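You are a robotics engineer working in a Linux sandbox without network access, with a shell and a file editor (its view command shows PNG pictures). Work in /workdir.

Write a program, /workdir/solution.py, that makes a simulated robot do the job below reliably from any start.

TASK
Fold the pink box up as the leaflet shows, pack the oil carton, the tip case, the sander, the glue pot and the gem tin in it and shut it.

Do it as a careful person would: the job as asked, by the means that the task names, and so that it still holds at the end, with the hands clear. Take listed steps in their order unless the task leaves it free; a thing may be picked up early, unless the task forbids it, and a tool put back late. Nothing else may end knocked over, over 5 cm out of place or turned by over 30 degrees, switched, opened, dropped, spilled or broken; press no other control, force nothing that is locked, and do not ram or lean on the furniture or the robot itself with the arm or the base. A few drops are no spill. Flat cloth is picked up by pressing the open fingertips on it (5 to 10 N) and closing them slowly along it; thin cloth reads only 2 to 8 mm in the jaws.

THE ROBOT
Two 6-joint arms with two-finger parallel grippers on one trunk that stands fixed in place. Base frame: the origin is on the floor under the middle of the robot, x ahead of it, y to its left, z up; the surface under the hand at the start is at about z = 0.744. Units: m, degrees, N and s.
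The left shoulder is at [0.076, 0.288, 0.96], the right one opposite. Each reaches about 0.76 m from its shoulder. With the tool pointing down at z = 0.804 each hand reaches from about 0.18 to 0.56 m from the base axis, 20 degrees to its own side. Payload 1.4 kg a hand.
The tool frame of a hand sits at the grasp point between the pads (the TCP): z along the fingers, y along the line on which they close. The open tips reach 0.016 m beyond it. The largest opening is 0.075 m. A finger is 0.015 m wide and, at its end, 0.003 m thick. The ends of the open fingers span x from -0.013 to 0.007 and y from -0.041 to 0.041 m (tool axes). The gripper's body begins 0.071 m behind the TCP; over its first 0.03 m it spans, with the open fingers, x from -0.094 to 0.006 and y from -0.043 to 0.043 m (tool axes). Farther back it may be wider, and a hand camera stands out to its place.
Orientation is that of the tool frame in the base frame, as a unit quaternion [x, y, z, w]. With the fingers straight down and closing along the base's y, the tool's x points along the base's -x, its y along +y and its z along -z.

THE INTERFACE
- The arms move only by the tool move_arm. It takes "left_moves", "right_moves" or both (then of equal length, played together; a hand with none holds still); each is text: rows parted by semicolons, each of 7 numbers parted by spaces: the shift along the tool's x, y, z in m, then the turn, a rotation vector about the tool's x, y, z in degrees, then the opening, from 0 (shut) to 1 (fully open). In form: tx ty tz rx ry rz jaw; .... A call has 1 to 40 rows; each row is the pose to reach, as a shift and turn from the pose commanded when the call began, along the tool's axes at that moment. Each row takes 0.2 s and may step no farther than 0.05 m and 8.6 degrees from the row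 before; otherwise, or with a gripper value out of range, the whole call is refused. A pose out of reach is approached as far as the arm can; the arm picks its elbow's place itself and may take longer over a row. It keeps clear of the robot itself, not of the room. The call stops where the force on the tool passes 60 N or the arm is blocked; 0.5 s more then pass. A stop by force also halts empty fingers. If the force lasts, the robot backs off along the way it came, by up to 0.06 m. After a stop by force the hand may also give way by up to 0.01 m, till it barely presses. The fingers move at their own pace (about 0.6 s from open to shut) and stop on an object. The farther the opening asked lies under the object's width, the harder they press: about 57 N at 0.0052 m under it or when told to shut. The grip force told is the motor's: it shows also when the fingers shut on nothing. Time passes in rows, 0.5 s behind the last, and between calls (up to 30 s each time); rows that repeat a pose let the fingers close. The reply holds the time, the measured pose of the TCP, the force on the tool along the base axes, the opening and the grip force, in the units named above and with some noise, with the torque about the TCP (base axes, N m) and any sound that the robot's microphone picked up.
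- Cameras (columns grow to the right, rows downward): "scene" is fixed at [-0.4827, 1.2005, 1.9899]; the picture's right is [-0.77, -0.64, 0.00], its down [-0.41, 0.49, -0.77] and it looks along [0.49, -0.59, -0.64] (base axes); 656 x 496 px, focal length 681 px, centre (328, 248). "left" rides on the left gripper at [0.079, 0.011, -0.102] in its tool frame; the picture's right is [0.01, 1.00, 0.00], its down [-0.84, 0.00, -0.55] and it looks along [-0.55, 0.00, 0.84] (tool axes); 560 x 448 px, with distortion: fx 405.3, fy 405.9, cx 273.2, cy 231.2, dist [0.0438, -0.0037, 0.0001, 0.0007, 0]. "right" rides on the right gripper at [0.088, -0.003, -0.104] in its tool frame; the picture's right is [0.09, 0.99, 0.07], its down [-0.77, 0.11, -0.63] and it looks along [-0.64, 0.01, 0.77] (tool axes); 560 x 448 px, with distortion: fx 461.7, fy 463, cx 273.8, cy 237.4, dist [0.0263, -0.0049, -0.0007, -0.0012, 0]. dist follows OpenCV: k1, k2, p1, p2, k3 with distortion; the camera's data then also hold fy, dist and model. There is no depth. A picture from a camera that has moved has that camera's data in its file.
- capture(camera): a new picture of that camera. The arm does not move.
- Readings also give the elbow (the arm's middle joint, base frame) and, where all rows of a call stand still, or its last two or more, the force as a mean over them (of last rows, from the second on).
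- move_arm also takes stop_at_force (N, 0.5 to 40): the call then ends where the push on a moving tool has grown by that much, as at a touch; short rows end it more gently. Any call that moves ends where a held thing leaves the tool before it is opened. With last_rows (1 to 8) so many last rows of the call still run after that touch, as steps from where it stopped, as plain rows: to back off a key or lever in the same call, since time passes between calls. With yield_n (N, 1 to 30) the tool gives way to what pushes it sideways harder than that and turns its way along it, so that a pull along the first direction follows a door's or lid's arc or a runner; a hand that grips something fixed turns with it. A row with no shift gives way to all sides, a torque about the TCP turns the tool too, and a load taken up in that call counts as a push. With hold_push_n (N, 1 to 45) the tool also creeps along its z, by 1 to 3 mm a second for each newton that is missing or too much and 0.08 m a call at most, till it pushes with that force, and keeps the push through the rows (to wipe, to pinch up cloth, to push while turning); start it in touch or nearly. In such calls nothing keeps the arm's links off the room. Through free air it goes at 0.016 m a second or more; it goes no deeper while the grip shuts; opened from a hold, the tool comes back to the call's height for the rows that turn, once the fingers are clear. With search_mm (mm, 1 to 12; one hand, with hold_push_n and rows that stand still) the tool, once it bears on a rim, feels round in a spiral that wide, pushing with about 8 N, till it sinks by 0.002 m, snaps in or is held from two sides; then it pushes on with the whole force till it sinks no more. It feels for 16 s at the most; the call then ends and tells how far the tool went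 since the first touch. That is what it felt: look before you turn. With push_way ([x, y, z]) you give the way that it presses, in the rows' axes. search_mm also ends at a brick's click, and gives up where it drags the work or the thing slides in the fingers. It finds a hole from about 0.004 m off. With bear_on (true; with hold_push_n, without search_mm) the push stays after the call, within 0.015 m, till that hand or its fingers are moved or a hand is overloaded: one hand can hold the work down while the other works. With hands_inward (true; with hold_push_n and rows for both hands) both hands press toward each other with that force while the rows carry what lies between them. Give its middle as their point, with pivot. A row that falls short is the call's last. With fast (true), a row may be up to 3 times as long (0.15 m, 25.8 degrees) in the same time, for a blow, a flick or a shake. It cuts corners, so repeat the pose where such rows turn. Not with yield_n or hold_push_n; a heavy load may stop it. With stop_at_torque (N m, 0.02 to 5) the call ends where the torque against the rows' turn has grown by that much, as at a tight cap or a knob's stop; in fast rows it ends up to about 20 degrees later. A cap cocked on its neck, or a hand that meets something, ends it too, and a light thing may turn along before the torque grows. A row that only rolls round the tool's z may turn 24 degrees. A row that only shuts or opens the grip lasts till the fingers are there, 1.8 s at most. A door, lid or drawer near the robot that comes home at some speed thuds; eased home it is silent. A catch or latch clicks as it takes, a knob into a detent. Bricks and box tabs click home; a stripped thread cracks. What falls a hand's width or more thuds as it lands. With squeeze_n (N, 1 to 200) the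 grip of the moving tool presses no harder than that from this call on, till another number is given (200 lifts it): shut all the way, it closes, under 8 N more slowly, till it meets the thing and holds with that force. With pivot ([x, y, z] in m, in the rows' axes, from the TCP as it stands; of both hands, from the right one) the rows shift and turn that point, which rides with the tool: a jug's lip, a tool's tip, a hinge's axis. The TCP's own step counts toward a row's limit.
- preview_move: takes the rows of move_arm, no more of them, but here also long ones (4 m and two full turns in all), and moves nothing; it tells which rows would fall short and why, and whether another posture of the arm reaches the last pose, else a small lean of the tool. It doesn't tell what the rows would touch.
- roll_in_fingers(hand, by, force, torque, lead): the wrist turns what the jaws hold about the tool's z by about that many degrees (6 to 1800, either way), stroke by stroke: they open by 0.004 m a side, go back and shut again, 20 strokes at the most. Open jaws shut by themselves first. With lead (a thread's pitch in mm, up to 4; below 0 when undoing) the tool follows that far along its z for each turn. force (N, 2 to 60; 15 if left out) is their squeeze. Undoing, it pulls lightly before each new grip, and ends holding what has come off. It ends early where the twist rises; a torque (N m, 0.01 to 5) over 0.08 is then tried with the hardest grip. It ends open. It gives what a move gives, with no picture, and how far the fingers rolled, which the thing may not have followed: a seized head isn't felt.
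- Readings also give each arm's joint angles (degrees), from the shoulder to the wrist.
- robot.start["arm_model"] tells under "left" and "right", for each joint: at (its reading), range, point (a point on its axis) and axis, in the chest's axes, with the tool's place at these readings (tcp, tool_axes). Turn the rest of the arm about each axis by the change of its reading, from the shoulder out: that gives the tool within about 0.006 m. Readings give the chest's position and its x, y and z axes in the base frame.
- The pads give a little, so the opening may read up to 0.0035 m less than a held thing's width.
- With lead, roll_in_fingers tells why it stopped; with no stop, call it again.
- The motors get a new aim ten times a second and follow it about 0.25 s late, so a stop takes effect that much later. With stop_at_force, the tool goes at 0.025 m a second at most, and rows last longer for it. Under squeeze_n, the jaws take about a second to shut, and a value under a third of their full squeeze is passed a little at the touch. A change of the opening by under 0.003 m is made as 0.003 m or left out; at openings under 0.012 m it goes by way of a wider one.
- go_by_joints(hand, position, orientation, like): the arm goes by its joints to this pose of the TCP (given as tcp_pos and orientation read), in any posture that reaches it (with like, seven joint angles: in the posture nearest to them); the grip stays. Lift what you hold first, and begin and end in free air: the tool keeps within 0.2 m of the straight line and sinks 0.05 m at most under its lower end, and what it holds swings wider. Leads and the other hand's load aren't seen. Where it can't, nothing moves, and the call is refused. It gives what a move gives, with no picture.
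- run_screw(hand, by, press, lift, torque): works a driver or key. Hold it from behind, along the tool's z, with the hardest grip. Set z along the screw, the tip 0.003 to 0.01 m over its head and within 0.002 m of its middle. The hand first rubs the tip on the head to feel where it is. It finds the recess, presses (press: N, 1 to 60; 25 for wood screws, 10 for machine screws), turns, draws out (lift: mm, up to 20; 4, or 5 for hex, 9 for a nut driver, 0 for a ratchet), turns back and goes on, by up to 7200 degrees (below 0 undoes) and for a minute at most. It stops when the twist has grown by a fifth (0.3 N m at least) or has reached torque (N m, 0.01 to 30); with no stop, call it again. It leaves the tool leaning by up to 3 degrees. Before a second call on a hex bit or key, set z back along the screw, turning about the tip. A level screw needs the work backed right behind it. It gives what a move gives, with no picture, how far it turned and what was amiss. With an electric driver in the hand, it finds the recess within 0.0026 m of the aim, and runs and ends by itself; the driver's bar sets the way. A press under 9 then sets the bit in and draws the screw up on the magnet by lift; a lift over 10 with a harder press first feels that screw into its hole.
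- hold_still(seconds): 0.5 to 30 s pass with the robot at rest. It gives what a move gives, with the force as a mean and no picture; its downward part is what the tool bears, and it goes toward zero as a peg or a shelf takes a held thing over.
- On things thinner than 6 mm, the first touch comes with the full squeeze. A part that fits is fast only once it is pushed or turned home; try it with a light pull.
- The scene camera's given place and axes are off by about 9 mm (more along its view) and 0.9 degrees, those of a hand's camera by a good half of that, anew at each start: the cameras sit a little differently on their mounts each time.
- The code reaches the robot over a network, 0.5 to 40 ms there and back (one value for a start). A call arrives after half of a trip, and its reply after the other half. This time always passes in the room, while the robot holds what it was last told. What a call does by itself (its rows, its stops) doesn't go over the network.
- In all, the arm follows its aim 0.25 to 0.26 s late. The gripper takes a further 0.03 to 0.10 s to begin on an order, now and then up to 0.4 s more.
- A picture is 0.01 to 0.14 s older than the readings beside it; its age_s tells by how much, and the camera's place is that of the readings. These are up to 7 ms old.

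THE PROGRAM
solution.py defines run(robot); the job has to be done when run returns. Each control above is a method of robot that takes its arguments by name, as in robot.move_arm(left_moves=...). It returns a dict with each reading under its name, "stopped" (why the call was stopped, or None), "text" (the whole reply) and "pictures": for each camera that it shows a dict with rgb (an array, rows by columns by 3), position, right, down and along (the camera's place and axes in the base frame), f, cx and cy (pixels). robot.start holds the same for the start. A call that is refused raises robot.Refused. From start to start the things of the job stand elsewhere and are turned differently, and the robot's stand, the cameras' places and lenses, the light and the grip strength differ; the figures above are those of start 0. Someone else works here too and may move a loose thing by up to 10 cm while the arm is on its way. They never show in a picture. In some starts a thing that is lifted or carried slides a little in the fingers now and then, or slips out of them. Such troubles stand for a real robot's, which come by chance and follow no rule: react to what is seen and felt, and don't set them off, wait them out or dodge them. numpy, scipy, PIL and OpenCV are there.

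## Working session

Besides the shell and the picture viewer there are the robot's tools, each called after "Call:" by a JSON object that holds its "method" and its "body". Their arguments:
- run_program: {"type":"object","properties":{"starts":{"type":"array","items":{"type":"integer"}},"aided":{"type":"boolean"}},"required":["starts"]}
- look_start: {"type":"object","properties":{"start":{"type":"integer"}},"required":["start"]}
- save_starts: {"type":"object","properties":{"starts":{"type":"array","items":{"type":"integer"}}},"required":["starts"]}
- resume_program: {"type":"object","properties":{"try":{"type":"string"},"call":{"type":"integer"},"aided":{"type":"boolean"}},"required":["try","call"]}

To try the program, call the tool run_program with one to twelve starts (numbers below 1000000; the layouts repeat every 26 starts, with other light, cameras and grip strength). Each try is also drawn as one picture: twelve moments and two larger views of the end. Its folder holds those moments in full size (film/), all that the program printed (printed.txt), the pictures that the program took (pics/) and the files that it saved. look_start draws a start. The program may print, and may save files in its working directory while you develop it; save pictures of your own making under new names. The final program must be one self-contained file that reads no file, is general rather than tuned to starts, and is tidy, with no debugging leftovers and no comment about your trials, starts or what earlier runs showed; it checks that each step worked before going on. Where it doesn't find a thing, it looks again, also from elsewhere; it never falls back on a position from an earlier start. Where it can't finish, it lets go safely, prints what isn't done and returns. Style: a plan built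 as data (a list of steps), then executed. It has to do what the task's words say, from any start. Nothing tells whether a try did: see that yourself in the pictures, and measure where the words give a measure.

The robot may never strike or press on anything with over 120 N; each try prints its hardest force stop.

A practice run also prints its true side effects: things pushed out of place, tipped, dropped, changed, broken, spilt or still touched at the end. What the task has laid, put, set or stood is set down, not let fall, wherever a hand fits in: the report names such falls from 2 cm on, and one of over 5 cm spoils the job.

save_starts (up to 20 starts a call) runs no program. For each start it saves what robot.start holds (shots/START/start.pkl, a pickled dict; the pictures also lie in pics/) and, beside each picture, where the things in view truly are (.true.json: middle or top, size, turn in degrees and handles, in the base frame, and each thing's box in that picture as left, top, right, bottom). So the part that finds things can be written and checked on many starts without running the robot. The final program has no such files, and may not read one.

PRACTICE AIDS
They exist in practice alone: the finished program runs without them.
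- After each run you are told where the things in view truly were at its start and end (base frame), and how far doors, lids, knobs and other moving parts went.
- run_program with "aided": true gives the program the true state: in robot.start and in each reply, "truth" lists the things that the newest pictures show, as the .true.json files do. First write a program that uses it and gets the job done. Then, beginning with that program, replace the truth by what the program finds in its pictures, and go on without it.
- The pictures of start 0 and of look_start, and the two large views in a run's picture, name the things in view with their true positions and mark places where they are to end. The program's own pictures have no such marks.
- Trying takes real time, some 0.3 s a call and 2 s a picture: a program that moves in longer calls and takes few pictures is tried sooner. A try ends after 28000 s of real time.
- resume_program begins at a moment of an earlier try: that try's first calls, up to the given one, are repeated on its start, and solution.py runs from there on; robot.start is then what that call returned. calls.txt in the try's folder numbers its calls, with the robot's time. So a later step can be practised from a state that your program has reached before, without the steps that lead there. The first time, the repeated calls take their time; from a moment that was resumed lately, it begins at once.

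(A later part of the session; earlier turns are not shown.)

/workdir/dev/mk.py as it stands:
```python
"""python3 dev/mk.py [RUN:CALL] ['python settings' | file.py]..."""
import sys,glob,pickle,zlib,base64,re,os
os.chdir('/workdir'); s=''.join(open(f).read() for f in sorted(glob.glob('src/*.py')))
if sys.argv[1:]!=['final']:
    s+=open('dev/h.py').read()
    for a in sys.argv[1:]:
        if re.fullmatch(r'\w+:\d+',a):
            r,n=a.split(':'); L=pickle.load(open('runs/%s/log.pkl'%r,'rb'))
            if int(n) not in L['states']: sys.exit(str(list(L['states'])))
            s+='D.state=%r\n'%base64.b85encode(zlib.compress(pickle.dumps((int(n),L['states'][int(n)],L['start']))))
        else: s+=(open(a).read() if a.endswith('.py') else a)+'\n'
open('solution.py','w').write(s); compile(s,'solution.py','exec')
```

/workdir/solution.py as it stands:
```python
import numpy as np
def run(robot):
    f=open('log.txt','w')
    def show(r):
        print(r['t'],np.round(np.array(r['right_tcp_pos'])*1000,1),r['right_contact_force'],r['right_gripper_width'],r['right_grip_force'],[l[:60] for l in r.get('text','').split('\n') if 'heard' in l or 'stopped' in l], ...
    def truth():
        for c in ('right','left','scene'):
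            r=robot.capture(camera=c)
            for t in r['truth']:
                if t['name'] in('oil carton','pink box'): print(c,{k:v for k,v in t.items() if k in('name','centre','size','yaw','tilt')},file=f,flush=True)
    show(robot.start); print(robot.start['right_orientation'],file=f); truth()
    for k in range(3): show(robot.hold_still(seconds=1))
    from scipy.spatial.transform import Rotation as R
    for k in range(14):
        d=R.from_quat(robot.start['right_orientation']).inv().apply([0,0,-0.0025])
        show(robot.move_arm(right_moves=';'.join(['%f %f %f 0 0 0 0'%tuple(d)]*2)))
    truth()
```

```bash
cd /workdir && for d in runs/152_*; do awk -v r=$(basename $d | cut -c10-) '/^==/{s=$2" "$3} /^ >/{m=$2} /stand/{c=$0} /leant|out of reach,/{sub(/approached as far as the arm can/,""); sub(/leant on something/,"leant"); print r,s,m,substr($0,6,110)}' $d/log.txt; done | cut -c1-150; sed -n '/def send/,/^    def [a-z_]*(self.*/p' src/c_rig.py
```

```text
100 right back roll_tab 256 right hand out of reach, : row 9 (row 9: the arm would meet the other arm; sho
100 right back roll_tab 259 right hand out of reach, : row 1 (row 1: the arm would meet the other arm; sho
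100 right back roll_tab 270 left hand out of reach, : row 3 (row 3: the arm would meet the other arm; shor right hand out of reach, ap
100 left wing fold_wing 767 the right forearm leant, up to 4 N
100 left wing fold_wing 768 the right forearm leant, up to 4 N
100 right wing fold_wing 823 the left forearm leant, up to 7 N
100 right wing fold_wing 824 the left forearm leant, up to 5 N
101 right back roll_tab 229 left hand out of reach, : row 8 (row 8: the arm would meet the other arm; shor
101 right back roll_tab 233 left hand out of reach, : row 1 (row 1: the arm would meet the other arm; shor
102 back wall raise_back 602 left hand out of reach, : row 4 (row 4: the arm would meet the other arm; shor
102 left wing fold_wing 772 the right forearm leant, up to 5 N
102 left wing fold_wing 773 the right forearm leant, up to 4 N
55 left wing fold_wing 562 the right forearm leant, up to 7 N
55 left wing fold_wing 563 the right forearm leant, up to 5 N
85 left wing fold_wing 595 the right forearm leant, up to 6 N
85 left wing fold_wing 596 the right forearm leant, up to 5 N
91 right front roll_tab 198 left hand out of reach, : row 13 (row 13: the arm would meet the other arm; sh
91 left wing fold_wing 648 the right forearm leant, up to 7 N
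91 left wing fold_wing 649 the right forearm leant, up to 7 N
91 right wing fold_wing 730 the left forearm leant, up to 11 N
91 right wing fold_wing 731 the left forearm leant, up to 8 N
94 left wing fold_wing 626 the right forearm leant, up to 7 N
94 left wing fold_wing 627 the right forearm leant, up to 6 N
97 right front fold_ear 245 right hand out of reach, : row 10 (row 10: the arm would meet the other arm; s
97 right back roll_tab 295 right hand out of reach, : row 10 (row 10: the arm would meet the other arm; s
97 right back roll_tab 298 right hand out of reach, : row 1 (row 1: the arm would meet the other arm; sho
97 lid #1172 tuck_draft 1236 the left forearm leant, up to 10 N
97 lid #1172 tuck_draft 1237 the left forearm leant, up to 10 N
98 back wall lead_lid 497 the left forearm leant, up to 5 N
    def send(self, poses):
        """Play commanded poses, split so that no row and no call is too long."""
        count = max(map(len, poses.values()))
        rows, before = [], dict(self.sent)
        for row in zip(*(poses.get(h, [(*self.sent[h], self.aim[h].jaw)] * count) for h in HANDS)):
            row = dict(zip(HANDS, row))
            steps = {h: (p - before[h][0], rotvec(before[h][1].T @ r)) for h, (p, r, _) in row.items()}
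            parts = 1 + int(max(max(np.linalg.norm(d) / 0.049, np.degrees(np.linalg.norm(t)) / 8.4)
                                for d, t in steps.values()))
            for s in np.arange(1, parts + 1) / parts:
                rows.append({h: (before[h][0] + s * d, before[h][1] @ unrotvec(s * t), row[h][2])
                             for h, (d, t) in steps.items()})
            before = row
        for k in range(0, len(rows), 40):
            moves = {h + "_moves": self.spell(h, [row[h] for row in rows[k:k + 40]]) for h in HANDS}
            self.reply = self.robot.move_arm(**moves, squeeze_n=self.squeeze)
            self.sent = {h: pose[:2] for h, pose in rows[k:k + 40][-1].items()}
            self.clicks += self.reply["text"].count("click")
            if self.reply["stopped"] or "out of reach" in self.reply["text"]:
                return self.carry_on(rows[k:])

    def carry_on(self, rows):
```

```bash
cd /workdir && cat src/a_head.py src/b_arm.py; sed -n '1,/    def move/p' src/c_rig.py; sed -n '/def insist/,/def allows/p;/def carry_on/,$p' src/c_rig.py
```

```text
"""Fold the pink mailer box as its leaflet shows, pack the five goods and shut the lid."""
import re
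from contextlib import contextmanager, suppress
from copy import copy
from dataclasses import dataclass, field, replace
from functools import cached_property, partial
from itertools import cycle, islice, repeat

import cv2
import numpy as np
from scipy.linalg import block_diag
from scipy.ndimage import map_coordinates
from scipy.optimize import approx_fprime, least_squares
from scipy.spatial.transform import Rotation

HANDS = ("left", "right")
OTHER = {"left": "right", "right": "left"}
SIGN = {"left": 1, "right": -1}
X, Y, Z = np.eye(3)
DOWN = np.diag([-1.0, 1.0, -1.0])
TIP = np.array([-0.003, 0.0, 0.016])  # middle of the fingertips, tool axes
OPENING = 0.075
TABLE = 0.744  # nominal height; the cameras measure it


class Failed(Exception):
    """A step could not be brought to its end."""


def rot(axis, degrees):
    """Rotation matrix about a unit axis; an array of angles gives a stack of them."""
    a = np.radians(np.asarray(degrees, float))[..., None, None]
    k = np.cross(np.eye(3), axis)
    return np.eye(3) + np.sin(a) * k + (1 - np.cos(a)) * (k @ k)


def rotvec(matrix):
    return Rotation.from_matrix(matrix).as_rotvec()


def unrotvec(vector):
    return Rotation.from_rotvec(vector).as_matrix()


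def unit(vectors):
    return vectors / (np.linalg.norm(vectors, axis=-1, keepdims=True) + 1e-12)


def grid(*ranges):
    """Every combination of the ranges' values, as one flat array for each range."""
    return [values.ravel() for values in np.meshgrid(*ranges, indexing="ij")]


def wrap(degrees, period=360):
    return (degrees + period / 2) % period - period / 2


def heading(vector):
    return np.degrees(np.arctan2(vector[1], vector[0]))


def attitude(azimuth, tilt, roll=0):
    """Tool axes with the fingers tilted from straight down toward an azimuth, then rolled."""
    return rot(Z, azimuth) @ rot(Y, -np.asarray(tilt)) @ rot(Z, roll) @ DOWN


class Arm:
    """Kinematics and joint springs of one arm."""

    JOINTS = [0, 1, 3, 4, 5, 6]
    SQUARE = np.array([0.0, 0.0, 90.0, 0.0, 90.0, 0.0])  # upper arm upright, the rest level
    STIFFNESS = np.array([80.0, 80.0, 80.0, 10.0, 10.0, 10.0])  # N m / rad

    # Balls (mm) that fill a finger (tool x, z, radius), the gripper (tool x, y, z, radius)
    # and the arm (link, ahead of and above the wrist in the square posture, radius).
    FINGER = np.array([(2, 13, 3), (-7, 13, 3), (2, 0, 4), (-16, 0, 4), (0, -14, 6), (-26, -14, 6),
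                       (-2, -29, 8), (-20, -29, 8), (-38, -29, 8), (-5, -44, 11), (-30, -44, 11),
                       (-58, -46, 11), (-82, -56, 11)]) / 1000
    GRIPPER = np.array([(x, y, -66, 18) for x in (-8, -42, -76) for y in (-28, 28)]
                       + [(-44, 0, z, 31) for z in (-95, -130, -165)]
                       + [(20, 0, -110, 10), (50, 0, -110, 10), (90, 0, -113, 22)]) / 1000
    LINKS = [(3, 74, 55, 38), (3, 30, 40, 28), (2, 0, 0, 40), (2, -60, 0, 32), (2, -110, 0, 32),
             (2, -160, 0, 32), (2, -210, -10, 40), (2, -245, -60, 60)]
    RADII = np.r_[FINGER[:, 2], FINGER[:, 2], GRIPPER[:, 3], np.array(LINKS)[:, 3] / 1000]
    FINGERS = 2 * len(FINGER)
    GROUPS = np.split(np.arange(len(RADII)), [13, 26, 32, 35, 38, 41])  # balls that make one convex part

    def __init__(self, start, hand):
        model = start["arm_model"][hand]
        chest, origin = np.array(start["chest axes"]), np.array(start["chest position"])
        self.shift = np.zeros(3)  # where the arm truly stands, from where the model has it
        self.zero = np.array(model["at"])[self.JOINTS]
        self.limits = np.array(model["range"])[self.JOINTS]
        self.points = np.array(model["point"])[self.JOINTS] @ chest + origin
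        axes = np.array(model["axis"])[self.JOINTS] @ chest
        self.axes = axes / np.linalg.norm(axes, axis=1)[:, None]
        self.tcp = np.array(model["tcp"]) @ chest + origin
        self.tool = unrotvec(rotvec((np.array(model["tool_axes"]) @ chest).T))
        links, shifts = self.links(self.SQUARE)
        self.tcp, self.tool = self.forward(self.SQUARE)
        self.points = np.einsum("kij,kj->ki", links, self.points) + shifts
        self.axes = np.round(np.einsum("kij,kj->ki", links, self.axes))
        self.zero = self.SQUARE

    def links(self, q):
        """Turn and shift of each link from where it is in the square posture."""
        turn, shift, turns, shifts = np.eye(3), self.shift, [], []
        for k, (point, axis) in enumerate(zip(self.points, self.axes)):
            after = turn @ rot(axis, q[..., k] - self.zero[k])
            turn, shift = after, shift + (turn - after) @ point
            turns.append(turn)
            shifts.append(shift)
        return np.stack(turns, -3), np.stack(shifts, -2)

    def forward(self, q):
        turns, shifts = self.links(q)
        return turns[..., 5, :, :] @ self.tcp + shifts[..., 5, :], turns[..., 5, :, :] @ self.tool

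    def inverse(self, tcp, axes):
        """Joint angles for a pose, and the room (degrees) left to the joints' ends."""
        base, shoulder, elbow, wrist, knuckle, flange = self.points
        centre = np.array([knuckle[0], flange[1], flange[2]])
        hand = axes @ self.tool.T
        w = tcp + hand @ (centre - self.tcp) - base - self.shift
        yaw = np.degrees(np.arctan2(w[..., 1], w[..., 0]))
        hand = rot(Z, -yaw) @ hand
        pitch = np.arctan2(-hand[..., 2, 0], hand[..., 0, 0])
        swing = np.degrees(np.arcsin(np.clip(hand[..., 1, 0], -1, 1)))
        rest = rot(Z, -swing) @ rot(Y, -np.degrees(pitch)) @ hand
        roll = np.degrees(np.arctan2(rest[..., 2, 1], rest[..., 1, 1]))
        fore, last = elbow - wrist, centre[0] - wrist[0]
        a, b = elbow[2] - shoulder[2], np.hypot(fore[0], fore[2])
        out = np.hypot(w[..., 0], w[..., 1]) - last * np.cos(pitch) - (shoulder - base)[0]
        up = w[..., 2] + last * np.sin(pitch) - (shoulder - base)[2]
        cosine = (out ** 2 + up ** 2 - a * a - b * b) / (2 * a * b)
        bend = np.arccos(np.clip(cosine, -1, 1))
        q1 = np.degrees(np.arctan2(out, up) - np.arctan2(b * np.sin(bend), a + b * np.cos(bend)))
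        q2 = np.degrees(bend + np.arctan2(-fore[2], -fore[0]))
        q = np.stack([yaw * self.axes[0, 2], q1, q2, np.degrees(pitch) - q1 - q2 + 90,
                      90 + swing * self.axes[4, 2], roll * self.axes[5, 0]], -1)
        room = np.minimum(q - self.limits[:, 0], self.limits[:, 1] - q).min(-1)
        return q, np.minimum(room, np.degrees(bend) - 15 - 100 * np.maximum(cosine - 1, 0))

    def hinges(self, q):
        """Axis of each joint and a point on it."""
        turns, shifts = self.links(q)
        return (np.einsum("...kij,kj->...ki", turns, self.axes),
                np.einsum("...kij,kj->...ki", turns, self.points) + shifts)

    def strain(self, q, point, force):
        """How far (degrees) the joints' aims must lead for the point to push with this force.

        The lead is limited, since the robot takes a very long one for a blocked arm."""
        axes, points = self.hinges(q)
        levers = np.cross(axes, point[..., None, :] - points)
        turns = np.einsum("...ki,...i->...k", levers, force) / self.STIFFNESS
        lead = np.linalg.norm(np.einsum("...ki,...k->...i", levers, turns), axis=-1, keepdims=True)
        return np.degrees(turns / np.maximum(lead / 0.205, 1))

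    def sag(self, q):
        """How far (degrees) the hand's weight bends the joints beyond their readings."""
        tcp, axes = self.forward(q)
        return 0.085 * self.strain(q, tcp + axes @ [-0.03, 0, -0.12], -13 * Z)

    def led(self, aim):
        """Joint angles to command for an aim, with some lead to spare."""
        q = self.inverse(*aim.pose)[0]
        return np.clip(q + self.strain(q, aim.at, 1.1 * aim.force), self.limits[:, 0] + 0.5, self.limits[:, 1] - 0.5)

    def balls(self, q, jaw):
        """Middles of the balls that fill fingers, gripper and forearm."""
        turns, shifts = self.links(q)
        x, z, radius = self.FINGER.T
        hand = np.vstack([np.c_[x, side * (jaw * OPENING / 2 + radius - 0.001), z] for side in (1, -1)]
                         + [self.GRIPPER[:, :3]]) @ self.tool.T + self.tcp
        parts = [(5, hand)] + [(k, self.points[3] + np.array([[ahead, 0, above]]) / 1000)
                               for k, ahead, above, _ in self.LINKS]
        return np.concatenate([points @ np.swapaxes(turns[..., k, :, :], -1, -2) + shifts[..., k, None, :]
                               for k, points in parts], -2)
@dataclass
class Aim:
    """Where a point of the tool is to be, and the force with which it is to push there.

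    While a move is being chosen, places and axes are stacks: one entry for each candidate."""

    at: np.ndarray
    axes: np.ndarray
    jaw: float = 0.0
    force: np.ndarray = field(default_factory=lambda: np.zeros(3))
    point: np.ndarray = field(default_factory=TIP.copy)

    def about(self, point):
        return replace(self, at=self.at + self.axes @ (point - self.point), point=point)

    def shifted(self, by):
        return replace(self, at=self.at + by, force=np.zeros(3))

    def carried(self, old, new):
        """The same aim at a box that has since been moved."""
        turn = rot(Z, new.turn - old.turn)
        return replace(self, at=new.origin + (self.at - old.origin) @ turn.T, axes=turn @ self.axes)

    def pick(self, index):
        return replace(self, at=self.at[index] if self.at.ndim > 1 else self.at, axes=self.axes[index])

    @property
    def pose(self):
        return self.at - self.axes @ self.point, self.axes


class Rig:
    """Both arms, commanded by aims in the base frame."""

    FRICTION = np.array([0.1, 0.5, 0.25, 0.3, 0.2, 0.3])  # degrees by which a joint trails

    def __init__(self, robot):
        self.robot, self.reply = robot, robot.start
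        self.arm = {h: Arm(robot.start, h) for h in HANDS}
        self.offset = {h: np.zeros(6) for h in HANDS}  # true joint angles less their readings
        self.sent = {h: self.reading(h) for h in HANDS}
        self.lead = {h: np.zeros(6) for h in HANDS}
        self.aim = {h: Aim(self.where(h), self.axes(h), 1.0) for h in HANDS}
        self.squeeze, self.clicks = 200, 0
        self.adrift = False  # after a stop, the poses that the robot counts from are known only roughly

    def reading(self, hand):
        return (np.array(self.reply[hand + "_tcp_pos"]),
                Rotation.from_quat(self.reply[hand + "_orientation"]).as_matrix())

    def joints(self, hand):
        arm, (tcp, axes) = self.arm[hand], self.reading(hand)
        q = arm.inverse(tcp + arm.shift, axes)[0]
        return q + arm.sag(q)

    def axes(self, hand):
        return self.arm[hand].forward(self.joints(hand) + self.offset[hand])[1]

    def where(self, hand, point=TIP):
        tcp, axes = self.arm[hand].forward(self.joints(hand) + self.offset[hand])
        return tcp + axes @ point

    def gap(self, hand):
        return self.reply[hand + "_gripper_width"]

    def course(self, hand, first, last, rows):
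        """Poses to command on the straight way between two aims."""
        arm, first = self.arm[hand], first.about(last.point)
        s = np.linspace(0, 1, rows + 1)[:, None]
        at = first.at + s * (last.at - first.at)
        axes = first.axes @ unrotvec(s * rotvec(first.axes.T @ last.axes))
        q = arm.inverse(at - axes @ last.point, axes)[0]
        return self.command(hand, q, arm.strain(q, at, first.force + s * (last.force - first.force)),
                            first.jaw + s[:, 0] * (last.jaw - first.jaw))

    def command(self, hand, q, strain, jaws):
        """Poses to command so that the joints, soft and with friction, pass through these angles."""
        steps, q = np.diff(q, axis=0), (q + strain)[1:]
        for k, step in enumerate(steps):
            self.lead[hand] = np.clip(self.lead[hand] + 2 * step, -self.FRICTION, self.FRICTION)
            q[k] += self.lead[hand]
        return list(zip(*self.commanded(hand, q), jaws[1:]))

    def commanded(self, hand, q):
        """The pose to ask for, so that the joints' aims are truly these angles."""
        arm = self.arm[hand]
        q = q - arm.sag(q) - self.offset[hand]
        tcp, axes = arm.forward(np.clip(q, arm.limits[:, 0] + 0.5, arm.limits[:, 1] - 0.5))
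        return tcp - arm.shift, axes

    def travel(self, route, aims):
        """Take the arms through rows of joint angles (left, then right) to these aims."""
        if self.adrift:
            self.anchor()
        poses = {h: self.command(h, route[:, HANDS.index(h)], 0, [a.jaw] * len(route)) for h, a in aims.items()}
        self.aim.update(aims)
        self.send(poses)

    def move(self, aims, speed=0.08, rows=1):
    def insist(self, hand, aims):
        """Go through these aims, pushing harder or softer till the hand truly gets to each.

        What it needs more along one aim's push, it needs along the next one's too."""
        extra, most = np.zeros(3), np.array([5, 5, 15])
        for before, aim in zip(aims[:1] + aims, aims):
            extra = np.clip(extra @ unit(before.force) * unit(aim.force), -most, most)
            for _ in range(9):
                self.move({hand: replace(aim, force=aim.force + extra)}, 0.06, 3)
                miss = aim.at - self.where(hand, aim.point)
                extra = np.clip(extra + miss * [150, 150, 300 if miss[2] < 0 else 150], -most, most)
                if abs(miss).max() < 0.004:
                    break

    def spell(self, hand, poses):
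        """Rows of text for poses; the rotation vectors run on smoothly beyond half a turn."""
        (origin, axes), last, rows = self.sent[hand], np.zeros(3), []
        for place, turned, jaw in poses:
            turn = np.degrees(rotvec(axes.T @ turned))
            last = min(turn, turn - 360 * turn / max(np.linalg.norm(turn), 1e-9), key=lambda t: np.linalg.norm(t - last))
            rows.append(" ".join(f"{v:.5f}" for v in (*(place - origin) @ axes, *last, jaw)))
        return "; ".join(rows)

    def allows(self, route, ways, spare=0.0):
    def carry_on(self, rows):
        """After a call that ended early: go on if only the card has left the fingers."""
        why = self.reply["stopped"] or "a pose was out of reach"
        harmless = re.search(r"row (\d+).*left the tool", why)
        self.sent, self.adrift = {h: self.reading(h) for h in HANDS}, True
        if not harmless:
            self.relax()
            raise Failed(why)
        self.send({h: [row[h] for row in rows[int(harmless[1]) - 1:]] for h in HANDS})

    def anchor(self):
        """Command the last poses outright."""
        with suppress(self.robot.Refused):
            for h, (place, axes) in self.sent.items():
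                self.reply = self.robot.go_by_joints(hand=h, position=place.tolist(), like=self.reply[h + "_joint angles"],
                                                     orientation=Rotation.from_matrix(axes).as_quat().tolist())
            self.adrift = False

    def relax(self):
        """Command both hands to where they are."""
        self.sent = {h: self.reading(h) for h in HANDS}
        self.aim = {h: Aim(self.where(h), self.axes(h), min(self.gap(h) / OPENING, 1)) for h in HANDS}
        self.anchor()

    def wait(self, seconds):
        self.reply = self.robot.hold_still(seconds=seconds)
```

```bash
cd /workdir && python3 dev/mk.py final && wc solution.py && cp solution.py tmp/final_154.py && cp -r src tmp/src_154 && grep -n -E 'print\(|open\(' solution.py
```

```text
  2210  14511 113390 solution.py
2198:            print(f"{step.subject}: {trouble}")
2208:            print("Not done:", "; ".join(f"{step.title} {step.subject}" for step in PLAN[number:]))
2210:    print("The box is folded, packed and shut.")
```

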